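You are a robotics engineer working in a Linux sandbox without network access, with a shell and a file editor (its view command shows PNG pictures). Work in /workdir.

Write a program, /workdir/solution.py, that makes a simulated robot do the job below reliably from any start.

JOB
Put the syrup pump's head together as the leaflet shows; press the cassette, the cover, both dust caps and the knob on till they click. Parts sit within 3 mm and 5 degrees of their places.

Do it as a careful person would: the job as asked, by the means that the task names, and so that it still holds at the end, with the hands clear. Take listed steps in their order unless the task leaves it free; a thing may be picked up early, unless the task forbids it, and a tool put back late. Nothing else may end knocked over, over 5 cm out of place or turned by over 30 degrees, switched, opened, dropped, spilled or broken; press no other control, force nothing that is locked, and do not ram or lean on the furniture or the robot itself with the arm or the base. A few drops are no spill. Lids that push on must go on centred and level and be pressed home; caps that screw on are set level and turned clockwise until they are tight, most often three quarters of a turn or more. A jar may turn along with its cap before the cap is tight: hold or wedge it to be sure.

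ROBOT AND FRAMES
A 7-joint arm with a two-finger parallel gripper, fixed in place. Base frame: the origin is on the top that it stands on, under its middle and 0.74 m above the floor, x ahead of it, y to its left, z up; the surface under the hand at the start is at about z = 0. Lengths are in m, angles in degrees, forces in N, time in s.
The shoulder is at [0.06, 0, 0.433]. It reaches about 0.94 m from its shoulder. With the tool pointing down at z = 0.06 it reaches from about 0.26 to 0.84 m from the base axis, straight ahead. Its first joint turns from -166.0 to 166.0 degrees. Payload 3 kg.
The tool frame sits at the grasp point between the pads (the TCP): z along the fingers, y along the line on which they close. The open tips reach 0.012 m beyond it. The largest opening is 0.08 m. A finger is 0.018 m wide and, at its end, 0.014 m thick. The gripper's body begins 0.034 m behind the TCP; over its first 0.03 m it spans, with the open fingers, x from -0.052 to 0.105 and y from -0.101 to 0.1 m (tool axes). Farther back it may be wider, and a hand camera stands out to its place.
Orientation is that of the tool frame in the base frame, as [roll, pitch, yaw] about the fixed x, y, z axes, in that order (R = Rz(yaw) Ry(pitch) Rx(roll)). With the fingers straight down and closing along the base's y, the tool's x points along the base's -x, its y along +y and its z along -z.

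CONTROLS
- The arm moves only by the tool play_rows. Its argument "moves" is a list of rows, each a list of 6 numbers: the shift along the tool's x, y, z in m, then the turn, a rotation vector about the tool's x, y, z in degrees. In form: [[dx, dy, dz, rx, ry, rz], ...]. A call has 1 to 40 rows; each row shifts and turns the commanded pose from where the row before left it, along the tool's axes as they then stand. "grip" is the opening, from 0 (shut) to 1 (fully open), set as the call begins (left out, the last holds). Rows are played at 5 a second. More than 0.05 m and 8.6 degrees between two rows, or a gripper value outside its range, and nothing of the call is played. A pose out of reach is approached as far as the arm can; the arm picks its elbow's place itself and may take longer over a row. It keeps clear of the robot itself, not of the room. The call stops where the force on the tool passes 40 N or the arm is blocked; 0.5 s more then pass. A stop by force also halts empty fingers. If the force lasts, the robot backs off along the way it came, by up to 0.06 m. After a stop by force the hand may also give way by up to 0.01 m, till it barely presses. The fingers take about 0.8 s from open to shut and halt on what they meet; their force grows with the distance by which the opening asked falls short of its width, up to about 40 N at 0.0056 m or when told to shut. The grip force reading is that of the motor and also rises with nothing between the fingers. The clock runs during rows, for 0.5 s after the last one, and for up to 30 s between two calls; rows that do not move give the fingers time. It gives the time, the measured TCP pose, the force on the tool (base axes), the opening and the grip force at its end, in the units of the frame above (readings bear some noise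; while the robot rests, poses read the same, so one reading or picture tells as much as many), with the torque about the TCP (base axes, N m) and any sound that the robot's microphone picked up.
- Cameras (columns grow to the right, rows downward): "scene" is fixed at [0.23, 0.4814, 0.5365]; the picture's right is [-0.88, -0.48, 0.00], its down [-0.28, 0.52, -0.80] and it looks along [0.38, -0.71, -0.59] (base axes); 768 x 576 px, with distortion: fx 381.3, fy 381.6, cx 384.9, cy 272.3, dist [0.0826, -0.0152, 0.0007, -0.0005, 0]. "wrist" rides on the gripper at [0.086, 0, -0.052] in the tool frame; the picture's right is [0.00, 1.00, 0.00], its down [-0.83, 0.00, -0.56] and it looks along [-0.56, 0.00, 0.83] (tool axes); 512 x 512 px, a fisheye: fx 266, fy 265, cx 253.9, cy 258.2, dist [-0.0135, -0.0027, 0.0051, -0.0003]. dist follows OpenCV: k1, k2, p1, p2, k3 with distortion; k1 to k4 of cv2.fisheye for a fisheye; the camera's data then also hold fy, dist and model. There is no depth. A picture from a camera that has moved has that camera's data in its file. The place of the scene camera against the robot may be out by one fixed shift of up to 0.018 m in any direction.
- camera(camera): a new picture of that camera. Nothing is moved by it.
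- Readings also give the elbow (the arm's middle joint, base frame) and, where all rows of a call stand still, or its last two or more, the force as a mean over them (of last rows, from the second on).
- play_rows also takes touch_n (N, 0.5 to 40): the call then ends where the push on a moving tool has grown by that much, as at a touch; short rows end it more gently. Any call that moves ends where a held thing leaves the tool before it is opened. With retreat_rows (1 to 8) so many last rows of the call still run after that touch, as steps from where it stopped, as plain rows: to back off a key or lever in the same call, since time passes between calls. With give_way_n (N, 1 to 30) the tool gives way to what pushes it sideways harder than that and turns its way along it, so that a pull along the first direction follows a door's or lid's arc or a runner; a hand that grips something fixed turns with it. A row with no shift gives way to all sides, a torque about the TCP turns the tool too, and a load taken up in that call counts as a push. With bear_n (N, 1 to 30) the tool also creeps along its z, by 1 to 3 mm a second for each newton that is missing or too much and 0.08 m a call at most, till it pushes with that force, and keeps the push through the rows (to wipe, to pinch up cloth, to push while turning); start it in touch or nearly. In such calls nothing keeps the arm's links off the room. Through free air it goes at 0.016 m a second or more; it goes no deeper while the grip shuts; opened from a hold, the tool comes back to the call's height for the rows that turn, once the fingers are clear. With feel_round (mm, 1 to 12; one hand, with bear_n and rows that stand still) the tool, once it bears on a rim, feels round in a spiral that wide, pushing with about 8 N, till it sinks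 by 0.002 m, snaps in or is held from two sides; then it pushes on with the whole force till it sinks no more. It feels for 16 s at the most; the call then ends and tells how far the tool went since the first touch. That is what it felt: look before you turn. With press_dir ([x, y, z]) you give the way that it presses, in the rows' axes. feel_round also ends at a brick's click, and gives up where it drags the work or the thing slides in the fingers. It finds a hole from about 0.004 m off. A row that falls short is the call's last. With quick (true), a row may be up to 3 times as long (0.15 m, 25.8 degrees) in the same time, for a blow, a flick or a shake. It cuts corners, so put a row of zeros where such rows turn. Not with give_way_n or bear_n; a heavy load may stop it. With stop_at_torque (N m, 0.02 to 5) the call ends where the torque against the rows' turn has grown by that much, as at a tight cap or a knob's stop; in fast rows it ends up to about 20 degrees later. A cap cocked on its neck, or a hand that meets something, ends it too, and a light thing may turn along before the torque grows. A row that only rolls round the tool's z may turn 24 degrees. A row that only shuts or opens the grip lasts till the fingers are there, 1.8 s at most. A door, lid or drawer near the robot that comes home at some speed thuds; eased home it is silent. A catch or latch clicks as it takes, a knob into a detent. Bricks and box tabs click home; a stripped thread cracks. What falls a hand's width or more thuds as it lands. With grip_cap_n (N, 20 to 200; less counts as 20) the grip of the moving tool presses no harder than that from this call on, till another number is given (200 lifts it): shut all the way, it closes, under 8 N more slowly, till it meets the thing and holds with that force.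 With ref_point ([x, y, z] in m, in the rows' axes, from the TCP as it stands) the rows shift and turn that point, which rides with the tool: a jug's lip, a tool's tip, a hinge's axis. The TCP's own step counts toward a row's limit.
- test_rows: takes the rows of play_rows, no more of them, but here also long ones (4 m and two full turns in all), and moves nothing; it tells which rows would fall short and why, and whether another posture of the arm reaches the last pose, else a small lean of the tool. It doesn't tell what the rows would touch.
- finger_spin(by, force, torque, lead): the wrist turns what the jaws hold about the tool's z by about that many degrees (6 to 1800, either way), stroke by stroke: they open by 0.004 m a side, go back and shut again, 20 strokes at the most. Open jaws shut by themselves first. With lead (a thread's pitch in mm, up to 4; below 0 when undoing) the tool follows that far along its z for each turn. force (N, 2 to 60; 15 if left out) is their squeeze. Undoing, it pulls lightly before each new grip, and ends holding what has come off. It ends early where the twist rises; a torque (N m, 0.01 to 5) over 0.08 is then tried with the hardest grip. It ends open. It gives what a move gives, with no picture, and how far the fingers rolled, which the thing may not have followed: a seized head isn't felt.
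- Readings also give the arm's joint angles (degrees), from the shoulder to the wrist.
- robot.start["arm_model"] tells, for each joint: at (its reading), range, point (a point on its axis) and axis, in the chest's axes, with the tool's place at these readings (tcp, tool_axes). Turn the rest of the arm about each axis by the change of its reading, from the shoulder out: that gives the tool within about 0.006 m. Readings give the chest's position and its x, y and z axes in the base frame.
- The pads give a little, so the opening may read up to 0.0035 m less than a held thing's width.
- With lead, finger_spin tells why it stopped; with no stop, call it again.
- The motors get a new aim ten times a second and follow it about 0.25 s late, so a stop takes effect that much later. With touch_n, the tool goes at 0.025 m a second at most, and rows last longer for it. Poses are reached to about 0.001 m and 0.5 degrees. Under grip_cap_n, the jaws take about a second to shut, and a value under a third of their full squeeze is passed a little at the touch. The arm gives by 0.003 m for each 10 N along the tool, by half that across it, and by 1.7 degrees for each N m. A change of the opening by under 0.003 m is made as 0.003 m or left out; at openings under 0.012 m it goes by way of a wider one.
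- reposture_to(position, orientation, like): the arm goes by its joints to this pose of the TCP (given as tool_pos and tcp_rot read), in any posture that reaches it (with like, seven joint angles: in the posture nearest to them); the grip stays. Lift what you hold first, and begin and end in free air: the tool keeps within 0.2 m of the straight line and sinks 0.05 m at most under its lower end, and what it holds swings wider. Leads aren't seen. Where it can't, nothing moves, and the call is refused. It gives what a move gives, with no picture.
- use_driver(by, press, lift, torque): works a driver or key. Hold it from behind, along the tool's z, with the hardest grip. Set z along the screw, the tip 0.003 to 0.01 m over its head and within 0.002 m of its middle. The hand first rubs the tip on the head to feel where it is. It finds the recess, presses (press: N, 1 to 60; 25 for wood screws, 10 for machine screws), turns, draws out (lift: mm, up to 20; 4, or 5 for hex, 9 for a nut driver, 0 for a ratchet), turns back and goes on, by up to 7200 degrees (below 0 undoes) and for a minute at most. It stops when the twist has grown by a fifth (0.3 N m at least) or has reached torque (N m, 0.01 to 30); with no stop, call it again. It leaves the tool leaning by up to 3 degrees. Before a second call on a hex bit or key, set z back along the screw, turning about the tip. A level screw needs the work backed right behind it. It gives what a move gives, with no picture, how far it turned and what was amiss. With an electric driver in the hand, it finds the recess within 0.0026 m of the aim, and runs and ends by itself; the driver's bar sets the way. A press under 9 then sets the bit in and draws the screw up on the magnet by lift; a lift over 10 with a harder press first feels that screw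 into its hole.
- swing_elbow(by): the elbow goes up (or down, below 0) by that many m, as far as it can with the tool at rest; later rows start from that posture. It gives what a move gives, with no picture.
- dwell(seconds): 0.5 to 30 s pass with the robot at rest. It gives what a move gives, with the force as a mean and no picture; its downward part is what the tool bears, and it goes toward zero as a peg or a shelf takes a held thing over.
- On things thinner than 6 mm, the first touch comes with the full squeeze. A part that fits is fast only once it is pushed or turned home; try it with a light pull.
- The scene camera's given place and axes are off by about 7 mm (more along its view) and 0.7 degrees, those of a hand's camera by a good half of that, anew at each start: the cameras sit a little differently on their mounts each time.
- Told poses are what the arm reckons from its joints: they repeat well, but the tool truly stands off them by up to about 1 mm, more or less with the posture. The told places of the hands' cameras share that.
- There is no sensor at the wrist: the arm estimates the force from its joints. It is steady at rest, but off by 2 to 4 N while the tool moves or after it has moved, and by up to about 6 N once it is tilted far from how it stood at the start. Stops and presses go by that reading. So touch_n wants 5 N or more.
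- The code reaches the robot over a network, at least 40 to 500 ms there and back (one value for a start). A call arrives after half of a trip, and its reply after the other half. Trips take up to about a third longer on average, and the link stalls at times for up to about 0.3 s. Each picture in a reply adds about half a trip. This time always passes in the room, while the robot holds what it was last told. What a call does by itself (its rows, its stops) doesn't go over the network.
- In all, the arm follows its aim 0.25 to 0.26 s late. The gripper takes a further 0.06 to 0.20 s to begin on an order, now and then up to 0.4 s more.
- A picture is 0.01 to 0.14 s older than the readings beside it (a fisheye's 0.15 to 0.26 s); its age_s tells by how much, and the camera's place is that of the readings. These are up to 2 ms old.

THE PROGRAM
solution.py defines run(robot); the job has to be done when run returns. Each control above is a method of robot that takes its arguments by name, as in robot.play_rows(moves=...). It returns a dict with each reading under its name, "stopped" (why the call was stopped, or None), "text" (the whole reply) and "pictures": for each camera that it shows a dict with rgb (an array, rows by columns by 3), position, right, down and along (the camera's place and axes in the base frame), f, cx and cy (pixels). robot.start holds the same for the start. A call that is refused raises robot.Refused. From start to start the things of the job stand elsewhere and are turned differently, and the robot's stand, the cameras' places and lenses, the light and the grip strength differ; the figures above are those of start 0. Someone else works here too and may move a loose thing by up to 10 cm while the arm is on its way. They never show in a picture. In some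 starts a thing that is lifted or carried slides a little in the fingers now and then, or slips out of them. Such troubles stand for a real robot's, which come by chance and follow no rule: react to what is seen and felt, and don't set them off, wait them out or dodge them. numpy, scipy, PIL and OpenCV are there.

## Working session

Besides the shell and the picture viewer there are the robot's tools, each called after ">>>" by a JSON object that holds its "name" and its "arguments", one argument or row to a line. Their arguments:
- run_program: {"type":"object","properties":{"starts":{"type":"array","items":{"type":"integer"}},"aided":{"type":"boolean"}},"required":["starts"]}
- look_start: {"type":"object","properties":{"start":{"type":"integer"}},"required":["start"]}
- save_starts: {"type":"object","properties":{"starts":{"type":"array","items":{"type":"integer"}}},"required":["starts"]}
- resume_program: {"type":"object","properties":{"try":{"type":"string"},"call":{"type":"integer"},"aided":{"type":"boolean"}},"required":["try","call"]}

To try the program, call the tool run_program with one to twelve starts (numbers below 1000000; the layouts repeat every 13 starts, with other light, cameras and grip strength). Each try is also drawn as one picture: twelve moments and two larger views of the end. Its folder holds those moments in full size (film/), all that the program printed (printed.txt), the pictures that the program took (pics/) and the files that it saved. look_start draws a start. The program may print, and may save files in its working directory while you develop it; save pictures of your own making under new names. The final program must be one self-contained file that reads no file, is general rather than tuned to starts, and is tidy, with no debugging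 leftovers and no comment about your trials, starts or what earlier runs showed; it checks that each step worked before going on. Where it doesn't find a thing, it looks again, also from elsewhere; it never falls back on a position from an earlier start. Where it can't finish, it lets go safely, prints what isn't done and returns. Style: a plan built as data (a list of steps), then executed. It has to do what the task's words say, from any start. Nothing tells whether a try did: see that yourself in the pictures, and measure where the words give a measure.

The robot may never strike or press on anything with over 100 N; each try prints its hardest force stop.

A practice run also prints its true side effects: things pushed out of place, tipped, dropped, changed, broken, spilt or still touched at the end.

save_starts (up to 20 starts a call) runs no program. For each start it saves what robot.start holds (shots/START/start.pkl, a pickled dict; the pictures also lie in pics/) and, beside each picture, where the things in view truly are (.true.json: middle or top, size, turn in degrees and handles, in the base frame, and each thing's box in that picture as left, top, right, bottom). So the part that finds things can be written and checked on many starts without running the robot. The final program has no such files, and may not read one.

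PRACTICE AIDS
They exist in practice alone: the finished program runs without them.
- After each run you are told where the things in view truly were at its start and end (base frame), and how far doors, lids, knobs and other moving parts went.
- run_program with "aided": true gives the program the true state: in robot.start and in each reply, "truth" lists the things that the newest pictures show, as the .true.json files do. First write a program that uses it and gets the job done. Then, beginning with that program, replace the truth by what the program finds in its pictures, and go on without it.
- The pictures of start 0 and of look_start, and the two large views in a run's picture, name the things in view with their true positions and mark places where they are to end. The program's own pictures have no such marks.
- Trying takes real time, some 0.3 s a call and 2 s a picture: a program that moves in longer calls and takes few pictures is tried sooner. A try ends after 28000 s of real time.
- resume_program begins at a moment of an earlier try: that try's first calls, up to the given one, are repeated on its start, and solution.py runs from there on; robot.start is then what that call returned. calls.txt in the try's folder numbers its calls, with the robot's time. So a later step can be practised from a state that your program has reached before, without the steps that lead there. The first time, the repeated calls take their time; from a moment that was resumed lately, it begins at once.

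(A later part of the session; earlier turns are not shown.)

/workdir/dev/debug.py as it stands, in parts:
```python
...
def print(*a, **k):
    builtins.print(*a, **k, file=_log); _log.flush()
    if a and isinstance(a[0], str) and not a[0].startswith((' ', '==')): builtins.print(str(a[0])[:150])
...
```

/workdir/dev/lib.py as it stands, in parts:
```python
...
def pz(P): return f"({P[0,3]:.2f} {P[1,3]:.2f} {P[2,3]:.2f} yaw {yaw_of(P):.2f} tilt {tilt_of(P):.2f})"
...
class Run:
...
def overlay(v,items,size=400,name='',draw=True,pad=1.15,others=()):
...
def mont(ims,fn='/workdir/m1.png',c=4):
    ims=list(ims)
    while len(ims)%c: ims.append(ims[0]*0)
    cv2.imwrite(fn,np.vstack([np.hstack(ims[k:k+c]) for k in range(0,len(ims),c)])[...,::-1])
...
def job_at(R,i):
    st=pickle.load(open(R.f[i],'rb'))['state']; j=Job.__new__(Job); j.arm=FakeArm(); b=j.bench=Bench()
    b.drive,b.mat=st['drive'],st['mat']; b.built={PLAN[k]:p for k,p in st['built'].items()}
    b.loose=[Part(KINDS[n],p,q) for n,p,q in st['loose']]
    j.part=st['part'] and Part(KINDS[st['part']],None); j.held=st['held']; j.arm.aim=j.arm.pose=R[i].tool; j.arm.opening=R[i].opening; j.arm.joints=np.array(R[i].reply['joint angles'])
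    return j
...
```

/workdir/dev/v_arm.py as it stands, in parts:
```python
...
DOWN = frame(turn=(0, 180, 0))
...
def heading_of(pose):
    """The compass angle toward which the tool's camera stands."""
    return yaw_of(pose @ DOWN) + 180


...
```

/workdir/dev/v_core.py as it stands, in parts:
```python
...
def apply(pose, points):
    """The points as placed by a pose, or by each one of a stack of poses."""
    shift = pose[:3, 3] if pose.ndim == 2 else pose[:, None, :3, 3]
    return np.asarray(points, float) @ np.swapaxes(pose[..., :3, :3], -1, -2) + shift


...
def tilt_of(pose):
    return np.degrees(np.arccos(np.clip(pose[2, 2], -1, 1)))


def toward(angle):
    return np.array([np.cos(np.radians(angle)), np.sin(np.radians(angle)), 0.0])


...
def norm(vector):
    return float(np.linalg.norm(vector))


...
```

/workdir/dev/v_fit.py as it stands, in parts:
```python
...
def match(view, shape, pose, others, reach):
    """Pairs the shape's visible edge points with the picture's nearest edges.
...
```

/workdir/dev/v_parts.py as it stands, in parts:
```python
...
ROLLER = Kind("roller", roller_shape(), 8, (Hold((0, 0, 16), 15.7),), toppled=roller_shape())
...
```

>>> {"name": "run_program", "arguments": {
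  "starts": [201,315,429,543,657,771,885,999,2113,2227,2341,2455],
  "aided": true
}}

```text
start 201: the program ran to its end; ended at 696 s after 408 calls; force stops 0; side effects: none; picture: runs/044_start201/film.png
truly, at the start (base frame, m): pump drive middle [0.301, -0.414, 0.063], turned 135.0 degrees; pump rotor middle [0.424, -0.537, 0.027], turned 135.0 degrees; pump roller middle [0.569, -0.527, 0.019], turned 45.0 degrees; pump roller middle [0.53, -0.488, 0.019], turned 45.0 degrees; pump roller middle [0.491, -0.449, 0.019], turned 45.0 degrees; pump roller middle [0.453, -0.41, 0.019], turned 45.0 degrees; star plate middle [0.491, -0.605, 0.021], turned 135.0 degrees; tube cassette middle [0.154, -0.27, 0.035], turned 135.0 degrees; clear pump cover middle [0.209, -0.131, 0.023], turned 45.0 degrees; red dust cap middle [0.272, -0.194, 0.019], turned 45.0 degrees; yellow dust cap middle [0.311, -0.233, 0.019], turned 45.0 degrees; speed knob middle [0.368, -0.29, 0.019], turned 45.0 degrees; green parts board middle [0.343, -0.371, 0.01], turned 135.0 degrees
truly, at the end (base frame, m): pump drive middle [0.301, -0.414, 0.063], turned 135.0 degrees; pump rotor middle [0.308, -0.438, 0.091], turned 133.0 degrees; pump roller middle [0.309, -0.418, 0.088], turned 46.0 degrees; pump roller middle [0.328, -0.439, 0.088], turned 92.0 degrees; pump roller middle [0.288, -0.438, 0.088], turned -4.0 degrees; star plate middle [0.308, -0.439, 0.099], turned 134.0 degrees; tube cassette middle [0.313, -0.432, 0.097], turned 135.0 degrees; clear pump cover middle [0.308, -0.438, 0.117], turned 135.0 degrees; red dust cap middle [0.366, -0.424, 0.12], turned 105.0 degrees; yellow dust cap middle [0.322, -0.38, 0.12], turned 45.0 degrees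; speed knob middle [0.277, -0.339, 0.081], turned 119.0 degrees; green parts board middle [0.343, -0.371, 0.01], turned 135.0 degrees; dosing pump leaflet middle [-0.078, -0.364, 0.133], turned 136.0 degrees

start 315: the program ran to its end; ended at 686 s after 417 calls; force stops 0; side effects: none; picture: runs/044_start315/film.png
truly, at the start (base frame, m): pump drive middle [0.461, -0.075, 0.063], turned 180.0 degrees; pump rotor middle [0.636, -0.076, 0.027], turned 180.0 degrees; pump roller middle [0.732, 0.033, 0.019], turned 90.0 degrees; pump roller middle [0.677, 0.034, 0.019], turned 90.0 degrees; pump roller middle [0.622, 0.034, 0.019], turned 90.0 degrees; pump roller middle [0.567, 0.035, 0.019], turned 90.0 degrees; star plate middle [0.731, -0.077, 0.021], turned 180.0 degrees; tube cassette middle [0.256, -0.075, 0.035], turned 180.0 degrees; clear pump cover middle [0.197, 0.062, 0.023], turned 90.0 degrees; red dust cap middle [0.287, 0.062, 0.019], turned 90.0 degrees; yellow dust cap middle [0.342, 0.061, 0.019], turned 90.0 degrees; speed knob middle [0.422, 0.061, 0.019], turned 90.0 degrees; green parts board middle [0.461, -0.015, 0.01], turned 180.0 degrees
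truly, at the end (base frame, m): pump drive middle [0.461, -0.075, 0.063], turned 180.0 degrees; pump rotor middle [0.483, -0.087, 0.091], turned 178.0 degrees; pump roller middle [0.469, -0.101, 0.088], turned 86.0 degrees; pump roller middle [0.498, -0.074, 0.088], turned -105.0 degrees; pump roller middle [0.47, -0.073, 0.088], turned -32.0 degrees; star plate middle [0.484, -0.088, 0.099], turned 178.0 degrees; tube cassette middle [0.483, -0.079, 0.097], turned 180.0 degrees; clear pump cover middle [0.483, -0.087, 0.117], turned 60.0 degrees; red dust cap middle [0.515, -0.036, 0.12], turned 89.0 degrees; yellow dust cap middle [0.453, -0.036, 0.12], turned 90.0 degrees; speed knob middle [0.391, -0.038, 0.081], turned 165.0 degrees; green parts board middle [0.461, -0.015, 0.01], turned 180.0 degrees; dosing pump leaflet middle [0.137, -0.323, 0.133], turned -175.0 degrees

start 429: the program ran to its end; ended at 747 s after 408 calls; force stops 0; side effects: none; picture: runs/044_start429/film.png
truly, at the start (base frame, m): pump drive middle [0.457, -0.07, 0.063], turned 179.0 degrees; pump rotor middle [0.632, -0.075, 0.027], turned 179.0 degrees; pump roller middle [0.73, 0.033, 0.019], turned 89.0 degrees; pump roller middle [0.675, 0.035, 0.019], turned 89.0 degrees; pump roller middle [0.62, 0.036, 0.019], turned 89.0 degrees; pump roller middle [0.565, 0.037, 0.019], turned 89.0 degrees; star plate middle [0.727, -0.077, 0.021], turned 179.0 degrees; tube cassette middle [0.252, -0.068, 0.035], turned 179.0 degrees; clear pump cover middle [0.195, 0.071, 0.023], turned 89.0 degrees; red dust cap middle [0.285, 0.069, 0.019], turned 89.0 degrees; yellow dust cap middle [0.34, 0.067, 0.019], turned 89.0 degrees; speed knob middle [0.42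, 0.065, 0.019], turned 89.0 degrees; green parts board middle [0.458, -0.01, 0.01], turned 179.0 degrees
truly, at the end (base frame, m): pump drive middle [0.457, -0.07, 0.063], turned 179.0 degrees; pump rotor middle [0.514, -0.052, 0.089], turned -154.0 degrees; pump roller middle [0.533, -0.058, 0.086], turned 122.0 degrees; pump roller middle [0.507, -0.07, 0.086], turned 118.0 degrees; pump roller middle [0.678, 0.005, 0.019], turned -13.0 degrees; pump roller middle [0.641, 0.087, 0.019], turned 17.0 degrees; star plate middle [0.727, -0.077, 0.021], turned 179.0 degrees; tube cassette middle [0.252, -0.068, 0.035], turned 179.0 degrees; clear pump cover middle [0.195, 0.071, 0.023], turned 89.0 degrees; red dust cap middle [0.285, 0.069, 0.019], turned 89.0 degrees; yellow dust cap middle [0.34, 0.067, 0.019], turned 89.0 degrees; speed knob middle [0.42, 0.065, 0.019], turned 89.0 degrees; green parts board middle [0.458, -0.01, 0.01], turned 179.0 degrees
third roller onto its pin: the roller doesn't slide on
third roller onto its pin: the rotor is not where it was
third roller onto its pin: the rotor is not where it was
third roller onto its pin: the rotor is not where it was
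third roller onto its pin: the rotor is not where it was
third roller onto its pin: the rotor is not where it was
third roller onto its pin: the rotor is not where it was
third roller onto its pin: the rotor is not where it was
third roller onto its pin: the rotor is not where it was
third roller onto its pin: the rotor is not where it was
Stopped: gave up after 10 tries. Not done: third roller onto its pin; fourth roller onto its pin; star plate over the pins; cassette onto the posts; c

start 543: the program ran to its end; ended at 692 s after 439 calls; force stops 0; side effects: none; picture: runs/044_start543/film.png
truly, at the start (base frame, m): pump drive middle [0.458, -0.068, 0.063], turned 179.0 degrees; pump rotor middle [0.633, -0.07, 0.027], turned 179.0 degrees; pump roller middle [0.729, 0.039, 0.019], turned 89.0 degrees; pump roller middle [0.674, 0.04, 0.019], turned 89.0 degrees; pump roller middle [0.619, 0.04, 0.019], turned 89.0 degrees; pump roller middle [0.564, 0.041, 0.019], turned 89.0 degrees; star plate middle [0.728, -0.071, 0.021], turned 179.0 degrees; tube cassette middle [0.253, -0.067, 0.035], turned 179.0 degrees; clear pump cover middle [0.195, 0.071, 0.023], turned 89.0 degrees; red dust cap middle [0.285, 0.07, 0.019], turned 89.0 degrees; yellow dust cap middle [0.34, 0.069, 0.019], turned 89.0 degrees; speed knob middle [0.42, 0.068, 0.019], turned 89.0 degrees
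truly, at the end (base frame, m): pump drive middle [0.458, -0.068, 0.063], turned 179.0 degrees; pump rotor middle [0.48, -0.08, 0.091], turned 180.0 degrees; pump roller middle [0.495, -0.065, 0.088], turned -44.0 degrees; pump roller middle [0.466, -0.065, 0.088], turned 93.0 degrees; pump roller middle [0.466, -0.094, 0.088], turned 45.0 degrees; star plate middle [0.481, -0.079, 0.099], turned -180.0 degrees; tube cassette middle [0.48, -0.072, 0.097], turned 179.0 degrees; clear pump cover middle [0.48, -0.08, 0.117], turned -106.0 degrees; red dust cap middle [0.512, -0.029, 0.119], turned 87.0 degrees; yellow dust cap middle [0.45, -0.029, 0.12], turned 89.0 degrees; speed knob middle [0.389, -0.031, 0.081], turned 165.0 degrees; green parts board middle [0.459, -0.008, 0.01], turned 179.0 degrees; dosing pump leaflet middle [0.178, -0.306, 0.133], turned 177.0 degrees

start 657: the program ran to its end; ended at 653 s after 430 calls; force stops 1, the hardest at 40 N; side effects: none; picture: runs/044_start657/film.png
truly, at the start (base frame, m): pump drive middle [0.497, -0.113, 0.063], turned 179.0 degrees; pump rotor middle [0.672, -0.115, 0.027], turned 179.0 degrees; pump roller middle [0.768, -0.006, 0.019], turned 89.0 degrees; pump roller middle [0.713, -0.005, 0.019], turned 89.0 degrees; pump roller middle [0.658, -0.005, 0.019], turned 89.0 degrees; pump roller middle [0.603, -0.004, 0.019], turned 89.0 degrees; star plate middle [0.767, -0.116, 0.021], turned 179.0 degrees; tube cassette middle [0.292, -0.112, 0.035], turned 179.0 degrees; clear pump cover middle [0.233, 0.026, 0.023], turned 89.0 degrees; red dust cap middle [0.323, 0.025, 0.019], turned 89.0 degrees; yellow dust cap middle [0.378, 0.024, 0.019], turned 89.0 degrees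; speed knob middle [0.458, 0.023, 0.019], turned 89.0 degrees; green parts board middle [0.497, -0.053, 0.01], turned 179.0 degrees
truly, at the end (base frame, m): pump drive middle [0.497, -0.113, 0.063], turned 179.0 degrees; pump rotor middle [0.519, -0.125, 0.091], turned -180.0 degrees; pump roller middle [0.505, -0.111, 0.088], turned 92.0 degrees; pump roller middle [0.533, -0.112, 0.088], turned -46.0 degrees; pump roller middle [0.505, -0.139, 0.088], turned 82.0 degrees; star plate middle [0.519, -0.125, 0.099], turned -179.0 degrees; tube cassette middle [0.519, -0.117, 0.097], turned 179.0 degrees; clear pump cover middle [0.519, -0.125, 0.117], turned -121.0 degrees; red dust cap middle [0.55, -0.075, 0.12], turned 149.0 degrees; yellow dust cap middle [0.488, -0.073, 0.12], turned 87.0 degrees; speed knob middle [0.427, -0.076, 0.081], turned 165.0 degrees; green parts board middle [0.497, -0.053, 0.01], turned 179.0 degrees; dosing pump leaflet middle [0.185, -0.353, 0.133], turned 174.0 degrees

start 771: the program ran to its end; ended at 642 s after 416 calls; force stops 0; side effects: none; picture: runs/044_start771/film.png
truly, at the start (base frame, m): pump drive middle [0.46, -0.116, 0.063], turned -178.0 degrees; pump rotor middle [0.635, -0.11, 0.027], turned -178.0 degrees; pump roller middle [0.726, 0.002, 0.019], turned 92.0 degrees; pump roller middle [0.672, 0.001, 0.019], turned 92.0 degrees; pump roller middle [0.617, -0.001, 0.019], turned 92.0 degrees; pump roller middle [0.562, -0.003, 0.019], turned 92.0 degrees; star plate middle [0.73, -0.108, 0.021], turned -178.0 degrees; tube cassette middle [0.255, -0.124, 0.035], turned -178.0 degrees; clear pump cover middle [0.191, 0.011, 0.023], turned 92.0 degrees; red dust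 cap middle [0.281, 0.014, 0.019], turned 92.0 degrees; yellow dust cap middle [0.336, 0.016, 0.019], turned 92.0 degrees; speed knob middle [0.416, 0.018, 0.019], turned 92.0 degrees; green parts board middle [0.458, -0.056, 0.01], turned -178.0 degrees
truly, at the end (base frame, m): pump drive middle [0.46, -0.116, 0.063], turned -178.0 degrees; pump rotor middle [0.482, -0.127, 0.091], turned -179.0 degrees; pump roller middle [0.496, -0.112, 0.088], turned 136.0 degrees; pump roller middle [0.468, -0.113, 0.088], turned 93.0 degrees; pump roller middle [0.468, -0.141, 0.088], turned 46.0 degrees; star plate middle [0.481, -0.127, 0.099], turned -179.0 degrees; tube cassette middle [0.482, -0.119, 0.097], turned -178.0 degrees; clear pump cover middle [0.482, -0.127, 0.117], turned 77.0 degrees; red dust cap middle [0.512, -0.075, 0.119], turned 152.0 degrees; yellow dust cap middle [0.45, -0.077, 0.119], turned 92.0 degrees; speed knob middle [0.389, -0.082, 0.081], turned 167.0 degrees; green parts board middle [0.458, -0.056, 0.01], turned -178.0 degrees; dosing pump leaflet middle [0.225, -0.344, 0.133], turned 177.0 degrees

start 885: the program ran to its end; ended at 718 s after 445 calls; force stops 0; side effects: none; picture: runs/044_start885/film.png
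truly, at the start (base frame, m): pump drive middle [0.468, -0.077, 0.063], turned -180.0 degrees; pump rotor middle [0.643, -0.076, 0.027], turned -180.0 degrees; pump roller middle [0.737, 0.035, 0.019], turned 90.0 degrees; pump roller middle [0.682, 0.034, 0.019], turned 90.0 degrees; pump roller middle [0.627, 0.034, 0.019], turned 90.0 degrees; pump roller middle [0.572, 0.033, 0.019], turned 90.0 degrees; star plate middle [0.738, -0.075, 0.021], turned -180.0 degrees; tube cassette middle [0.263, -0.081, 0.035], turned -180.0 degrees; clear pump cover middle [0.202, 0.056, 0.023], turned 90.0 degrees; red dust cap middle [0.292, 0.057, 0.019], turned 90.0 degrees; yellow dust cap middle [0.347, 0.057, 0.019], turned 90.0 degrees; speed knob middle [0.427, 0.057, 0.019], turned 90.0 degrees; green parts board middle [0.467, -0.017, 0.01], turned -180.0 degrees
truly, at the end (base frame, m): pump drive middle [0.468, -0.077, 0.063], turned -180.0 degrees; pump rotor middle [0.49, -0.089, 0.091], turned -179.0 degrees; pump roller middle [0.476, -0.074, 0.088], turned 93.0 degrees; pump roller middle [0.504, -0.074, 0.088], turned 134.0 degrees; pump roller middle [0.477, -0.103, 0.088], turned 46.0 degrees; star plate middle [0.491, -0.089, 0.099], turned 180.0 degrees; tube cassette middle [0.49, -0.081, 0.097], turned -180.0 degrees; clear pump cover middle [0.49, -0.089, 0.117], turned 59.0 degrees; red dust cap middle [0.521, -0.038, 0.119], turned 93.0 degrees; yellow dust cap middle [0.459, -0.038, 0.119], turned 90.0 degrees; speed knob middle [0.398, -0.042, 0.081], turned 166.0 degrees; green parts board middle [0.468, -0.017, 0.01], turned -180.0 degrees; dosing pump leaflet middle [0.151, -0.301, 0.133], turned -179.0 degrees

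start 999: the program ran to its end; ended at 674 s after 431 calls; force stops 0; side effects: none; picture: runs/044_start999/film.png
truly, at the start (base frame, m): pump drive middle [0.48, -0.075, 0.063], turned -179.0 degrees; pump rotor middle [0.655, -0.071, 0.027], turned -179.0 degrees; pump roller middle [0.748, 0.041, 0.019], turned 91.0 degrees; pump roller middle [0.693, 0.04, 0.019], turned 91.0 degrees; pump roller middle [0.638, 0.039, 0.019], turned 91.0 degrees; pump roller middle [0.583, 0.037, 0.019], turned 91.0 degrees; star plate middle [0.75, -0.069, 0.021], turned -179.0 degrees; tube cassette middle [0.276, -0.082, 0.035], turned -179.0 degrees; clear pump cover middle [0.212, 0.053, 0.023], turned 91.0 degrees; red dust cap middle [0.302, 0.055, 0.019], turned 91.0 degrees; yellow dust cap middle [0.357, 0.057, 0.019], turned 91.0 degrees; speed knob middle [0.437, 0.059, 0.019], turned 91.0 degrees; dosing pump leaflet middle [0.144, -0.322, 0.133], turned -175.0 degrees; three line pump unit middle [0.43, -0.545, 0.03], turned 0.0 degrees
truly, at the end (base frame, m): pump drive middle [0.481, -0.075, 0.063], turned -179.0 degrees; pump rotor middle [0.503, -0.087, 0.091], turned -178.0 degrees; pump roller middle [0.517, -0.072, 0.088], turned 135.0 degrees; pump roller middle [0.489, -0.073, 0.088], turned 95.0 degrees; pump roller middle [0.49, -0.101, 0.088], turned 45.0 degrees; star plate middle [0.504, -0.087, 0.099], turned -178.0 degrees; tube cassette middle [0.503, -0.079, 0.097], turned -179.0 degrees; clear pump cover middle [0.503, -0.087, 0.117], turned -119.0 degrees; red dust cap middle [0.533, -0.035, 0.12], turned 77.0 degrees; yellow dust cap middle [0.471, -0.036, 0.12], turned 92.0 degrees; speed knob middle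 [0.41, -0.041, 0.081], turned 164.0 degrees; green parts board middle [0.479, -0.015, 0.01], turned -179.0 degrees
knob onto the spindle: the knob is not where it was

start 2113: the program ran to its end; ended at 701 s after 430 calls; force stops 0; side effects: none; picture: runs/044_start2113/film.png
truly, at the start (base frame, m): pump drive middle [0.497, -0.113, 0.063], turned 179.0 degrees; pump rotor middle [0.672, -0.115, 0.027], turned 179.0 degrees; pump roller middle [0.768, -0.006, 0.019], turned 89.0 degrees; pump roller middle [0.713, -0.005, 0.019], turned 89.0 degrees; pump roller middle [0.658, -0.005, 0.019], turned 89.0 degrees; pump roller middle [0.603, -0.004, 0.019], turned 89.0 degrees; star plate middle [0.767, -0.116, 0.021], turned 179.0 degrees; tube cassette middle [0.292, -0.112, 0.035], turned 179.0 degrees; clear pump cover middle [0.233, 0.026, 0.023], turned 89.0 degrees; red dust cap middle [0.323, 0.025, 0.019], turned 89.0 degrees; yellow dust cap middle [0.378, 0.024, 0.019], turned 89.0 degrees; speed knob middle [0.458, 0.023, 0.019], turned 89.0 degrees; green parts board middle [0.497, -0.053, 0.01], turned 179.0 degrees
truly, at the end (base frame, m): pump drive middle [0.497, -0.113, 0.063], turned 179.0 degrees; pump rotor middle [0.518, -0.125, 0.091], turned 180.0 degrees; pump roller middle [0.505, -0.11, 0.088], turned 93.0 degrees; pump roller middle [0.533, -0.11, 0.088], turned 136.0 degrees; pump roller middle [0.505, -0.138, 0.088], turned 88.0 degrees; star plate middle [0.518, -0.124, 0.099], turned 180.0 degrees; tube cassette middle [0.519, -0.117, 0.097], turned 179.0 degrees; clear pump cover middle [0.519, -0.125, 0.117], turned -121.0 degrees; red dust cap middle [0.551, -0.075, 0.12], turned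 149.0 degrees; yellow dust cap middle [0.488, -0.073, 0.12], turned 92.0 degrees; speed knob middle [0.427, -0.076, 0.081], turned 164.0 degrees; green parts board middle [0.498, -0.053, 0.01], turned 179.0 degrees; dosing pump leaflet middle [0.185, -0.353, 0.133], turned 174.0 degrees

start 2227: the program ran to its end; ended at 671 s after 436 calls; force stops 0; side effects: none; picture: runs/044_start2227/film.png
truly, at the start (base frame, m): pump drive middle [0.46, -0.116, 0.063], turned -178.0 degrees; pump rotor middle [0.635, -0.111, 0.027], turned -178.0 degrees; pump roller middle [0.726, 0.002, 0.019], turned 92.0 degrees; pump roller middle [0.672, 0.0, 0.019], turned 92.0 degrees; pump roller middle [0.617, -0.001, 0.019], turned 92.0 degrees; pump roller middle [0.562, -0.003, 0.019], turned 92.0 degrees; star plate middle [0.73, -0.108, 0.021], turned -178.0 degrees; tube cassette middle [0.255, -0.124, 0.035], turned -178.0 degrees; clear pump cover middle [0.191, 0.011, 0.023], turned 92.0 degrees; red dust cap middle [0.281, 0.014, 0.019], turned 92.0 degrees; yellow dust cap middle [0.336, 0.016, 0.019], turned 92.0 degrees; speed knob middle [0.416, 0.018, 0.019], turned 92.0 degrees; dosing pump leaflet middle [0.225, -0.345, 0.133], turned 177.0 degrees; mixing block middle [0.568, -0.595, 0.03], turned 0.0 degrees; green parts board middle [0.458, -0.056, 0.01], turned -178.0 degrees
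truly, at the end (base frame, m): pump drive middle [0.46, -0.116, 0.063], turned -178.0 degrees; pump rotor middle [0.483, -0.127, 0.091], turned -178.0 degrees; pump roller middle [0.496, -0.113, 0.088], turned 137.0 degrees; pump roller middle [0.469, -0.142, 0.088], turned 27.0 degrees; pump roller middle [0.468, -0.114, 0.088], turned -53.0 degrees; star plate middle [0.483, -0.127, 0.099], turned -179.0 degrees; tube cassette middle [0.482, -0.119, 0.097], turned -178.0 degrees; clear pump cover middle [0.482, -0.127, 0.117], turned 77.0 degrees; red dust cap middle [0.512, -0.075, 0.12], turned 152.0 degrees; yellow dust cap middle [0.45, -0.077, 0.119], turned 92.0 degrees; speed knob middle [0.389, -0.082, 0.081], turned 168.0 degrees; green parts board middle [0.458, -0.056, 0.01], turned -178.0 degrees; dosing pump leaflet middle [0.225, -0.345, 0.133], turned 177.0 degrees

start 2341: the program ran to its end; ended at 684 s after 426 calls; force stops 0; side effects: none; picture: runs/044_start2341/film.png
truly, at the start (base frame, m): pump drive middle [0.468, -0.077, 0.063], turned -180.0 degrees; pump rotor middle [0.643, -0.076, 0.027], turned -180.0 degrees; pump roller middle [0.737, 0.035, 0.019], turned 90.0 degrees; pump roller middle [0.682, 0.034, 0.019], turned 90.0 degrees; pump roller middle [0.627, 0.034, 0.019], turned 90.0 degrees; pump roller middle [0.572, 0.034, 0.019], turned 90.0 degrees; star plate middle [0.738, -0.075, 0.021], turned -180.0 degrees; tube cassette middle [0.263, -0.08, 0.035], turned -180.0 degrees; clear pump cover middle [0.202, 0.056, 0.023], turned 90.0 degrees; red dust cap middle [0.292, 0.057, 0.019], turned 90.0 degrees; yellow dust cap middle [0.347, 0.057, 0.019], turned 90.0 degrees; speed knob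 middle [0.427, 0.058, 0.019], turned 90.0 degrees; dosing pump leaflet middle [0.151, -0.301, 0.133], turned -179.0 degrees; three line pump unit middle [0.43, -0.545, 0.03], turned 0.0 degrees; green parts board middle [0.467, -0.017, 0.01], turned -180.0 degrees
truly, at the end (base frame, m): pump drive middle [0.468, -0.077, 0.063], turned -180.0 degrees; pump rotor middle [0.49, -0.089, 0.091], turned -179.0 degrees; pump roller middle [0.504, -0.075, 0.088], turned -45.0 degrees; pump roller middle [0.476, -0.075, 0.088], turned 92.0 degrees; pump roller middle [0.477, -0.104, 0.088], turned 47.0 degrees; star plate middle [0.491, -0.089, 0.099], turned -179.0 degrees; tube cassette middle [0.49, -0.081, 0.097], turned -180.0 degrees; clear pump cover middle [0.49, -0.089, 0.117], turned 61.0 degrees; red dust cap middle [0.521, -0.037, 0.12], turned 91.0 degrees; yellow dust cap middle [0.459, -0.038, 0.12], turned 91.0 degrees; speed knob middle [0.398, -0.042, 0.081], turned 166.0 degrees; green parts board middle [0.468, -0.017, 0.01], turned -180.0 degrees; dosing pump leaflet middle [0.151, -0.301, 0.133], turned -179.0 degrees

start 2455: the program ran to its end; ended at 821 s after 439 calls; force stops 1, the hardest at 40 N; side effects: none; picture: runs/044_start2455/film.png
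truly, at the start (base frame, m): pump drive middle [0.48, -0.075, 0.063], turned -179.0 degrees; pump rotor middle [0.655, -0.071, 0.027], turned -179.0 degrees; pump roller middle [0.748, 0.041, 0.019], turned 91.0 degrees; pump roller middle [0.693, 0.04, 0.019], turned 91.0 degrees; pump roller middle [0.638, 0.039, 0.019], turned 91.0 degrees; pump roller middle [0.583, 0.037, 0.019], turned 91.0 degrees; star plate middle [0.75, -0.069, 0.021], turned -179.0 degrees; tube cassette middle [0.276, -0.082, 0.035], turned -179.0 degrees; clear pump cover middle [0.212, 0.053, 0.023], turned 91.0 degrees; red dust cap middle [0.302, 0.055, 0.019], turned 91.0 degrees; yellow dust cap middle [0.357, 0.057, 0.019], turned 91.0 degrees; speed knob middle [0.437, 0.059, 0.019], turned 91.0 degrees; green parts board middle [0.479, -0.015, 0.01], turned -179.0 degrees; dosing pump leaflet middle [0.144, -0.322, 0.133], turned -175.0 degrees
truly, at the end (base frame, m): pump drive middle [0.481, -0.075, 0.063], turned -179.0 degrees; pump rotor middle [0.503, -0.087, 0.091], turned -178.0 degrees; pump roller middle [0.489, -0.101, 0.088], turned 89.0 degrees; pump roller middle [0.488, -0.073, 0.088], turned 48.0 degrees; pump roller middle [0.516, -0.072, 0.088], turned -118.0 degrees; star plate middle [0.502, -0.087, 0.099], turned -178.0 degrees; tube cassette middle [0.503, -0.079, 0.097], turned -178.0 degrees; clear pump cover middle [0.503, -0.087, 0.117], turned -118.0 degrees; red dust cap middle [0.533, -0.035, 0.12], turned 77.0 degrees; yellow dust cap middle [0.47, -0.037, 0.119], turned 91.0 degrees; speed knob middle [0.41, -0.041, 0.081], turned 166.0 degrees; green parts board middle [0.479, -0.015, 0.01], turned -179.0 degrees
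rotor onto the shaft: the rotor slipped out of the fingers
```

```bash
cd /workdir/dev; L=../runs/044_start429/log.txt; a=$(grep -n "^== third" $L | head -1 | cut -d: -f1); sed -n "$a,$((a+62))p" $L | grep -v "swung" | cut -c1-200
```

```text
== third roller onto its pin
   . t201.5 p[563.6 -32.1  94.1] e[-0.1  0.2  1.1] r[ 0.1 -0.   0. ] F[ 0.3  0.5 -0.3] o19.9 J[36, 41, -32, 128, 54, 26, 50]
   view 36
   . t205.5 p[563.6 -32.1  94.1] e[0. 0. 0.] r[-0. -0.  0.] F[ 0.2  0.5 -0.2] o25.8 J[36, 41, -32, 128, 54, 26, 50]
  grasp (0.00 0.00 16.00 yaw 90.00 tilt 15.00)
  way 4 to (564.89 43.45 49.01 yaw -91.31 tilt 15.00)
   . t206.9 p[563.6 -32.2 183.7] e[0. 0. 0.] r[0. 0. 0.] F[1.3 0.2 0. ] o25.8 J[46, 28, -46, 134, 40, 32, 59]
   . t208.9 p[565.   43.6 144.2] e[0. 0. 0.] r[0. 0. 0.] F[0.8 0.  0.2] o25.8 J[32, 28, -24, 133, -10, 25, 111]
   . t210.0 p[565.1  42.9  94.4] e[0. 0. 0.] r[0. 0. 0.] F[-0.8 -0.2 -0.1] o25.8 J[30, 36, -21, 130, -7, 19, 111]
   . t211.0 p[565.2  43.4  54.2] e[0. 0. 0.] r[0. 0. 0.] F[ 0.1  1.2 -0.2] o25.8 J[29, 43, -19, 127, -6, 16, 111]
   . t212.2 p[564.2  43.7  48.7] e[-0.7  0.2 -0.3] r[ 0.3 -0.2  0.1] F[ 0.5 -0.1  0.8] o25.8 J[30, 44, -20, 127, -3, 15, 109]
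   view 37
  part (564.75 37.24 9.83 yaw 178.69 tilt 0.00) -> (564.63 37.13 9.07 yaw 178.69 tilt 0.00) [-0.08  0.06] [0.85, 0.86, 0.89]
   . t215.5 p[565.   36.5  25.6] e[ 0.4 -0.6  0.5] r[-0.2  0.1 -0. ] F[ 1.6 -0.4  0. ] o25.8 J[34, 49, -22, 125, 9, 13, 100]
   . t217.3 p[565.1  36.6  25.1] e[ 0.5 -0.5  0. ] r[-0.2  0.1 -0. ] F[ 0.9 -0.2  0.1] o14.6 J[34, 49, -22, 125, 9, 13, 100]
   . t219.0 p[564.8  38.5  34.5] e[ 0.1 -0.2 -0.4] r[-0.2  0.1 -0. ] F[0.4 0.2 0.2] o14.6 J[34, 48, -23, 126, 9, 14, 100]
   . t220.3 p[565.   38.6  39.3] e[ 0.3 -0.1 -0.6] r[-0.2  0.1 -0. ] F[ 0.4 -0.2 -0.5] o14.6 J[35, 47, -23, 126, 9, 14, 100]
  way 5 to (513.36 -21.13 133.82 yaw 60.44 tilt 15.20)
   . t221.8 p[564.8  39.1  79.2] e[0. 0. 0.] r[0. 0. 0.] F[ 0.3 -0.3 -0.9] o14.6 J[38, 41, -26, 129, 8, 18, 100]
   . t222.8 p[564.7  38.7 129.2] e[0. 0. 0.] r[0. 0. 0.] F[ 1.6 -1.1  0.1] o14.6 J[42, 34, -31, 132, 5, 23, 100]
   . t228.1 p[513.4 -20.8 304.3] e[0. 0. 0.] r[0. 0. 0.] F[ 1.   0.  -0.1] o14.6 J[-30, -7, 26, 148, 30, 35, -89]
   . t229.8 p[513.  -20.5 173.1] e[0. 0. 0.] r[0. 0. 0.] F[-0.1  0.2 -0.4] o14.6 J[-48, 20, 41, 149, 7, 10, -77]
   . t230.9 p[513.  -20.8 133.8] e[0. 0. 0.] r[0. 0. 0.] F[ 0.2 -0.7  0.9] o14.6 J[-41, 27, 32, 148, 3, 5, -76]
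   view 38 [pump roller in tool [ 3.4 -1.1  5.1] tilt 0]
  base (478.82 -82.02 73.82 yaw -179.55 tilt 0.00) -> (478.28 -81.66 74.55 yaw -177.20 tilt 0.00) 0.82
  way 1 to (491.98 -66.28 134.08 yaw 62.80 tilt 15.20)
   . t232.4 p[491.8 -66.2 138.6] e[0. 0. 0.] r[0. 0. 0.] F[-0.7 -0.4 -1.4] o14.6 J[-51, 25, 36, 150, 6, 7, -86]
   . t233.6 p[492.1 -66.4 134.3] e[ 0.1 -0.1  0.2] r[-0.1 -0.   0.2] F[ 0.7 -0.1  0.6] o14.6 J[-50, 26, 35, 149, 5, 6, -86]
   view 39 [pump roller in tool [ 37.1 -14.1  38. ] tilt 0]
  base (478.48 -81.66 73.99 yaw -177.21 tilt 0.00) [0.73, 0.8]
  held [-0.    0.18  0.25] [-0.   15.04 -0.  ] 0.24 0.81 SLID
   . t235.6 p[491.3 -67.5 121.9] e[-0.3  0.2  0.2] r[ 0.1 -0.   0. ] F[ 1.4  0.2 -0.3] o14.6 J[-74, 41, 50, 149, 6, 4, -100]
   . t237.1 p[491.8 -67.8 121.6] e[-0.1  0.1  0.1] r[ 0.1 -0.1  0. ] F[ 2.2 -0.8  0.5] o14.6 J[-74, 41, 50, 149, 5, 4, -99]
   view 40 [pump roller in tool [ 38.1 -13.9  16.7] tilt 0]
   . t239.9 p[492.  -68.8 111.2] e[ 0.1 -0.9 18.7] r[-0.1 -0.  -0.1] F[ 0.3 -3.   0.3] o14.6 J[-72, 42, 48, 148, 5, 3, -100] stopped in row 10: the force on the tool changed by as much as was asked; t
  gap 16.04
  gap 16.04
   . t241.1 p[492.1 -68.8 110.9] e[0.3 0.2 1.2] r[ 0.  -0.   0.1] F[ 0.5 -2.2  4.5] o14.6 J[-72, 42, 48, 148, 5, 3, -100]
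  gap 15.74
   . t242.3 p[492.3 -68.8 110.6] e[0.7 0.4 2.4] r[ 0.  -0.   0.1] F[ 0.1 -1.9  7.8] o14.6 J[-72, 42, 48, 148, 5, 3, -100]
  gap 15.44
   . t243.5 p[492.3 -68.9 110.3] e[0.9 0.4 3.6] r[-0.  -0.1  0.1] F[ 1.5  0.4 11.4] o14.6 J[-72, 42, 48, 148, 5, 3, -100]
  gap 15.14
   . t244.7 p[492.4 -68.8 109.7] e[1.  0.3 4.5] r[-0.1 -0.   0.1] F[-0.4 -0.8 14.3] o14.6 J[-72, 42, 47, 148, 5, 3, -100]
  gap 14.54
   . t245.9 p[492.1 -68.9 110.1] e[-0.3 -0.1  0.4] r[-0.1  0.  -0. ] F[ 0.6 -2.9  0.9] o14.6 J[-72, 42, 47, 148, 5, 3, -100]
  gap 14.94
  gap 14.94
third roller onto its pin: the roller doesn't slide on
== third roller onto its pin
   . t248.3 p[492.5 -67.7 140.2] e[0.4 1.2 0.1] r[ 0.3 -0.1  0.2] F[ 1.   0.8 -0.3] o14.6 J[-77, 38, 53, 150, 6, 7, -98]
  way 3 to (621.61 90.58 41.81 yaw -165.00 tilt 25.00)
   . t250.9 p[550.2  -2.  135.8] e[0. 0. 0.] r[0. 0. 0.] F[ 1.3 -0.5 -0.4] o14.6 J[-36, 33, 29, 127, 4, 39, -141]
```

```bash
cd /workdir/dev; cat > t.py <<'E'
from lib import *
R=Run('/workdir/runs/044_start429')
ims=[]
for i in (38,39,40):
    v=R[i]; j=job_at(R,i)
    print(i,pz(v.tool@DOWN),pz(v.tool@j.held),[(t['name'][-6:],t['centre'],t['tilt'],t['yaw']) for t in v.truth if 'roller' in t['name'] or 'rotor' in t['name']])
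    ims.append(overlay(v,[(ROLLER.shape,v.tool@j.held)],450,pad=2.5))
for i in (38,39,40):
    v=R[i]; j=job_at(R,i)
    ims.append(overlay(v,[(ROLLER.shape,v.tool@j.held)],450,pad=2.5,draw=False))
mont(ims,c=3)
E
python3 t.py; L=../runs/044_start429/log.txt; a=$(grep -n "^== third" $L | sed -n 2p | cut -d: -f1); sed -n "$a,$((a+50))p" $L | grep -v "swung" | cut -c1-170
```

```text
38 (513.00 -20.80 133.80 yaw 60.59 tilt 15.10) (512.70 -21.38 117.28 yaw -29.41 tilt 0.10) [(' rotor', [0.479, -0.083, 0.091], 0, -177.0), ('roller', [0.493, -0.096, 0.088], 0, 92.0), ('roller', [0.466, -0.098, 0.088], 0, 89.0), ('roller', [0.639, -0.03, 0.019], 0, 56.0), ('roller', [0.513, -0.023, 0.128], 0, -120.0)]
39 (492.10 -66.40 134.30 yaw 62.97 tilt 15.10) (491.85 -67.00 117.78 yaw -27.03 tilt 0.14) [(' rotor', [0.479, -0.083, 0.091], 0, -177.0), ('roller', [0.493, -0.096, 0.088], 0, 92.0), ('roller', [0.466, -0.098, 0.088], 0, 89.0), ('roller', [0.639, -0.03, 0.019], 0, 56.0), ('roller', [0.491, -0.068, 0.129], 0, -117.0)]
40 (491.80 -67.80 121.60 yaw 62.77 tilt 30.30) (492.08 -66.92 105.44 yaw -27.18 tilt 0.06) [(' rotor', [0.479, -0.083, 0.091], 0, -177.0), ('roller', [0.493, -0.096, 0.088], 0, 92.0), ('roller', [0.466, -0.098, 0.088], 0, 89.0), ('roller', [0.639, -0.03, 0.019], 0, 56.0), ('roller', [0.492, -0.068, 0.116], 15, -117.0)]
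== third roller onto its pin
   . t248.3 p[492.5 -67.7 140.2] e[0.4 1.2 0.1] r[ 0.3 -0.1  0.2] F[ 1.   0.8 -0.3] o14.6 J[-77, 38, 53, 150, 6, 7, -98]
  way 3 to (621.61 90.58 41.81 yaw -165.00 tilt 25.00)
   . t250.9 p[550.2  -2.  135.8] e[0. 0. 0.] r[0. 0. 0.] F[ 1.3 -0.5 -0.4] o14.6 J[-36, 33, 29, 127, 4, 39, -141]
   . t253.1 p[621.7  90.4 131.9] e[0. 0. 0.] r[0. 0. 0.] F[-0.1 -0.4 -1.2] o14.6 J[10, 43, 0, 99, -2, 63, -184]
   . t254.2 p[621.9  91.   41.8] e[0. 0. 0.] r[0. 0. 0.] F[ 0.8  0.2 -1.1] o14.6 J[11, 54, -1, 94, -1, 57, -184]
   . t256.8 p[621.3  90.4  26.4] e[-0.6 -0.6  0.1] r[-0.  0.  0.] F[-0.5  0.9 -1.3] o14.6 J[11, 56, -1, 93, -1, 56, -184]
   . t258.6 p[621.3  90.4  26.4] e[-0.6 -0.6  0.1] r[-0.  0.  0.] F[-0.6  0.9 -1.2] o19.6 J[11, 56, -1, 93, -1, 56, -184]
   . t260.6 p[621.   90.5  60.9] e[-0.9 -0.5 -0.4] r[-0.  0.  0.] F[ 0.  -0.1 -1.4] o19.6 J[10, 52, -1, 96, -2, 58, -184]
  way 1 to (570.86 -46.11 92.95 yaw -166.35 tilt 0.00)
   . t262.6 p[570.6 -46.1  92.6] e[0. 0. 0.] r[0. 0. 0.] F[ 0.8  0.1 -0.1] o19.6 J[-6, 34, 1, 131, -2, 15, -198]
   view 41
   . t265.8 p[570.5 -46.2  92.6] e[-0.1 -0.1  0. ] r[-0.   0.1 -0. ] F[ 0.9 -0.1  0.4] o25.8 J[-6, 34, 1, 131, -2, 15, -197]
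  grasp (-0.00 0.00 16.00 yaw 15.00 tilt 0.00)
   . t267.0 p[571.2 -46.4  98.4] e[ 0.6 -0.3  0.8] r[-0.   0.1 -0. ] F[1.2 0.4 0. ] o25.8 J[-6, 33, 1, 131, -2, 16, -197]
  way 1 to (639.06 -29.61 50.00 yaw -166.35 tilt 0.00)
   . t268.4 p[639.3 -29.8  49.7] e[0. 0. 0.] r[0. 0. 0.] F[0.5 0.3 1. ] o25.8 J[-3, 46, 0, 114, 0, 20, -196]
   view 42
  part (639.06 -29.61 10.00 yaw 178.65 tilt 0.00) -> (638.67 -28.87 8.96 yaw 178.65 tilt 0.00) [-0.06  0.11] [0.36, 0.84, 0.86]
   . t271.5 p[638.7 -28.8  25.1] e[0.  0.1 0.1] r[ 0.1 -0.3  0.1] F[ 0.3  0.6 -0.5] o25.8 J[-7, 50, 3, 112, -8, 18, -191]
   . t273.3 p[638.7 -28.8  25.1] e[0.  0.1 0.1] r[ 0.1 -0.3  0.1] F[ 0.3  0.6 -0.4] o14.8 J[-7, 50, 3, 112, -8, 18, -191]
   . t274.9 p[638.2 -29.   35.4] e[-0.5 -0.1  0.4] r[ 0.1 -0.3  0.1] F[ 0.   0.2 -0.6] o14.8 J[-7, 49, 4, 113, -8, 18, -191]
   . t276.2 p[638.4 -28.6  40.1] e[-0.3  0.3  0.1] r[ 0.1 -0.3  0.1] F[ 1.3  0.3 -0.2] o14.8 J[-7, 48, 4, 114, -8, 18, -191]
  way 2 to (446.63 -144.00 133.99 yaw -117.06 tilt 0.30)
   . t278.0 p[638.7 -29.  210.1] e[0. 0. 0.] r[0. 0. 0.] F[ 0.2 -0.3  0.2] o14.8 J[-12, 25, 9, 121, -7, 34, -192]
   . t285.6 p[ 446.3 -143.9  134. ] e[0. 0. 0.] r[0. 0. 0.] F[0.1 0.2 0.6] o14.8 J[-22, 19, 1, 152, 0, 10, 96]
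   view 43 [pump roller in tool [-1.1  0.2  6. ] tilt 0]
  base (478.48 -81.66 73.99 yaw -177.21 tilt 0.00) -> (479.50 -82.59 73.32 yaw -174.44 tilt 0.00) 0.11
   . t288.1 p[ 446.4 -143.8  330. ] e[0.1 0.1 0. ] r[-0. -0.  0.] F[-0.2  0.6 -1. ] o14.8 J[-21, -14, 0, 151, 0, 43, 96]
  way 1 to (460.27 -6.24 330.00 yaw -91.14 tilt 0.00)
   . t289.6 p[460.   -5.9 329.7] e[0. 0. 0.] r[0. 0. 0.] F[ 1.3 -1.  -1. ] o14.8 J[-1, -17, 0, 153, 1, 44, 90]
   view 44 [pump roller in tool [-1.1  0.   5.7] tilt 0]
  case 0.81 (455.23 -68.61 72.30 yaw -1.00 tilt 0.00)
   . t294.5 p[ 454.3 -139.3  182.7] e[ 0.4 -0.7  0.4] r[-0.1 -0.2 -0. ] F[ 0.4 -0.6  0.6] o14.8 J[-11, 10, -8, 153, 5, 18, 68]
   view 45 [pump roller in tool [-0.7 -0.3  5.7] tilt 0]
  drive (479.03 -82.31 72.55 yaw 178.67 tilt 0.12) 0.9623990111981338
third roller onto its pin: the rotor is not where it was
== third roller onto its pin
   . t297.3 p[ 454.2 -139.6  212.8] e[-0.1 -0.3  0.1] r[-0.  0. -0.] F[ 0.8 -0.9  0.8] o14.8 J[-10, 4, -9, 153, 2, 22, 70]
   . t306.2 p[676.6   6.1  46.9] e[ 0.2 -0.5  1.1] r[-0.1  0.1  0.2] F[0.2 0.1 0. ] o14.8 J[-31, 58, 31, 102, -50, 35, -149]
   . t307.4 p[676.5   6.1  41.9] e[ 0.1 -0.5  0.8] r[-0.1  0.4  0.2] F[ 0.1 -0.8  0.9] o14.8 J[-30, 59, 30, 102, -50, 34, -149]
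   . t310.1 p[676.7   6.   26.7] e[ 0.2 -0.1  0.3] r[ 0. -0. -0.] F[ 0.6  0.  -0.3] o14.8 J[-30, 61, 29, 100, -51, 34, -149]
   . t311.9 p[676.6   6.   26.7] e[ 0.1 -0.1  0.3] r[-0.3 -0.4 -0. ] F[ 0.5 -0.1  0.4] o20.7 J[-29, 60, 29, 100, -51, 33, -148]
```

View /workdir/m1.png

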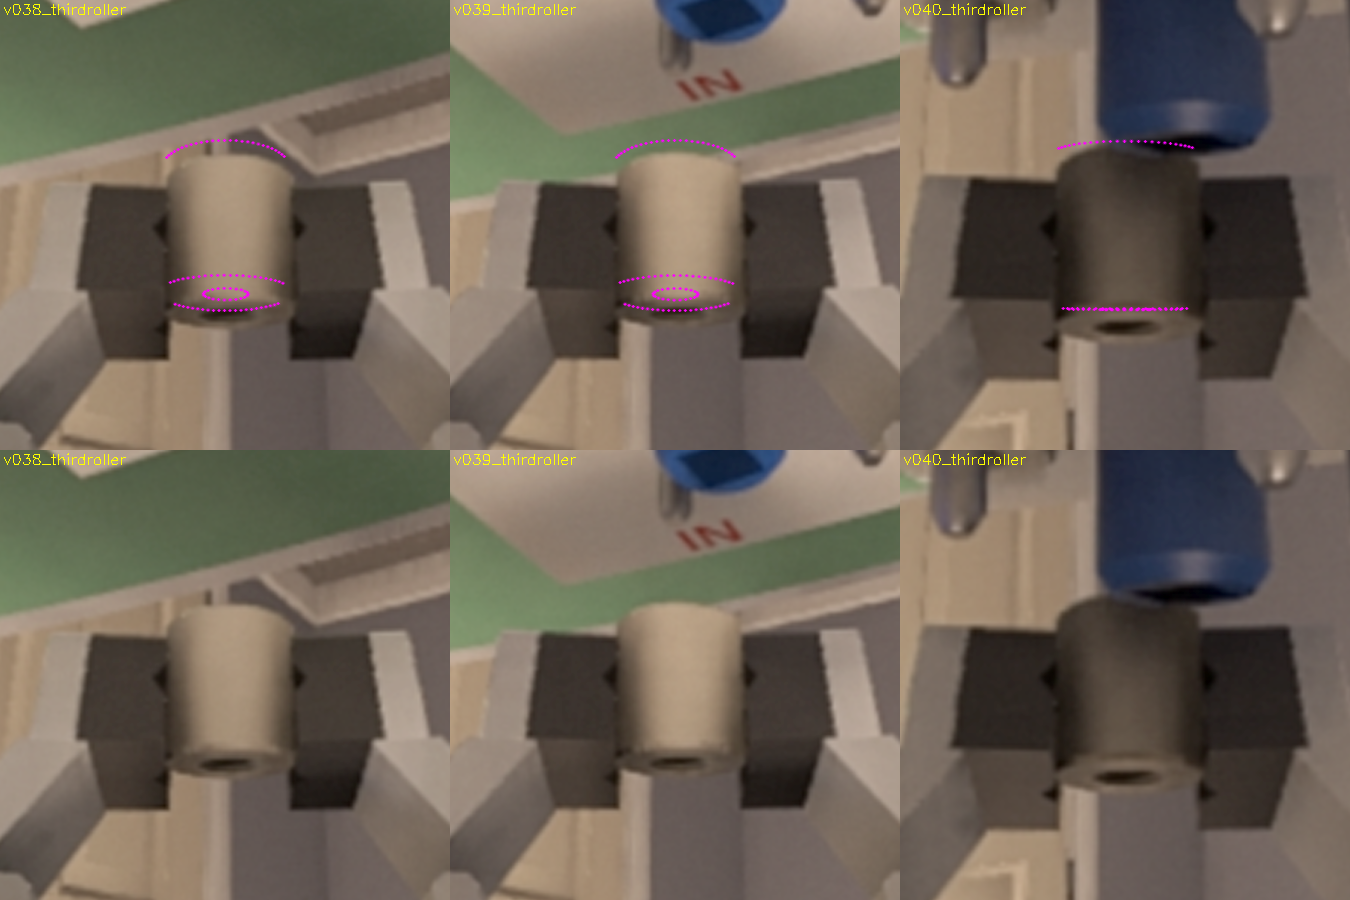

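```bash
cd /workdir/dev; cat > holds.py <<'E'
from lib import *
import re as _re
def cases():
    for path in sorted(glob.glob('/workdir/runs/0[2-9]*')):
        if int(path.split('/')[-1][:3])<22 or not os.path.exists(path+'/log.txt'): continue
        last=None
        for l in open(path+'/log.txt'):
            m=_re.match(r'   view (\d+)',l)
            if m: last=int(m.group(1))
            if l.startswith('  held'): yield path,last,l.strip()
WORD={'rotor':'rotor','roller':'roller','star plate':'star','cassette':'cassette','cover':'cover','red cap':'red','yellow cap':'yellow','knob':'knob'}
def truth_in_hand(v,kind):
    ts=[t for t in v.truth or [] if WORD[kind.name] in t['name']]
    return min(ts,key=lambda t:norm(1000*np.array(t['centre'])-v.tool[:3,3]),default=None)
MID={'rotor':(0,0,17),'roller':(0,0,9),'star plate':(0,0,2),'cassette':(0,-8,25),'cover':(0,0,13),'red cap':(0,0,8.5),'yellow cap':(0,0,8.5),'knob':(0,0,9)}
def err(v,kind,held):
    t=truth_in_hand(v,kind)
    if t is None: return None
    p=v.tool@held; d=1000*np.array(t['centre'])-apply(p,MID[kind.name]); h=heading_of(v.tool)
    return np.array([d@toward(h),d@toward(h+90),d[2],t['tilt'],tilt_of(p)])
E
cat > t.py <<'E'
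from holds import *
n=0
for path,i,l in cases():
    n+=1
    if 'SLID' in l or float(l.split()[-2])<0.6:
        try:
            R=Run(path); j=job_at(R,i); print(path[-13:],i,j.part.kind.name,l[5:],err(R[i],j.part.kind,j.held).round(1))
        except Exception as e: print(path,i,l,repr(e))
print(n)
E
python3 t.py | cut -c1-190
```

```text
/028_start110 64 cassette [ 0.41 -0.19  5.14] [0.09 0.28 0.09] 0.28 0.82 SLID [ 1.1  0.6 -5.4  0.   0.1]
/028_start110 74 cover [ 0.   -0.29  4.87] [-0. -0. -0.] 0.4 0.83 SLID [ 0.5  0.1 -5.3  1.   0.2]
ns/028_start5 84 red cap [ 0.   -0.63  1.95] [ 0. -0. -0.] 0.49 1.0 SLID [ 0.6 -0.4 -2.   0.   0.1]
/031_start119 46 roller [ 0.   -0.05  0.28] [-0.  0.  0.] 0.64 0.76 SLID [-0.2  0.   0.4  0.   0.4]
/032_start125 53 roller [ 0.    0.5  -0.57] [-0.  0. -0.] 0.56 0.56 kept [-0.1  0.   1.   0.   0.1]
/032_start125 72 cassette [ 0.31  0.16 -0.64] [ 0.02 -0.17  0.01] 0.52 0.52 kept [-0.3  0.2  0.6  2.   0.1]
/034_start127 117 red cap [ 0.    0.37 -1.27] [-0.   -4.13 -0.  ] 0.62 0.91 SLID [-0.1 -0.   0.   0.   0.2]
/034_start127 154 knob [-0.   -0.02  0.58] [ 0.    0.79 -0.  ] 0.72 1.0 SLID [-1.1 -0.5 -0.2  1.   0.2]
/036_start128 43 roller [ 0.    0.06 -0.24] [0. 0. 0.] 0.52 0.52 kept [-0.8 -0.6  1.1  1.   0.1]
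/040_start130 73 cassette [-0.01 -0.08 -0.11] [ 0.02 -0.19  0.03] 0.08 0.08 kept [ 4.8  0.2 -4.1 34.   0. ]
/042_start141 64 cassette [-0.88  0.11  4.91] [-0.68 -0.97 -0.02] 0.25 0.86 SLID [-0.3  0.5 -5.6  1.   0.2]
044_start2227 55 star plate [0.28 0.02 3.72] [ 0.36 -0.01  0.57] 0.23 0.88 SLID [ 0.1 -0.4 -4.3  0.   0.2]
044_start2341 74 cover [-0.    0.42  0.01] [-0.    1.78 -0.  ] 0.87 1.12 SLID [-0.  -0.5  0.1  0.   0.1]
/044_start429 39 roller [-0.    0.18  0.25] [-0.   15.04 -0.  ] 0.24 0.81 SLID [ 1.3 -0.3  2.2  0.   0.1]
/044_start771 64 cassette [-0.12  0.63 -1.03] [ 0.08 -0.47 -0.72] 0.56 0.56 kept [-0.   0.1  1.4  0.   0.2]
/044_start999 64 cassette [-0.56  0.15  4.95] [-0.18 -0.04  0.09] 0.32 0.87 SLID [ 0.3 -0.5 -5.3  0.   0.1]
/044_start999 74 cover [0.   0.11 4.95] [-0. -0. -0.] 0.44 1.11 SLID [ 0.4 -0.3 -5.5  1.   0.1]
518
```

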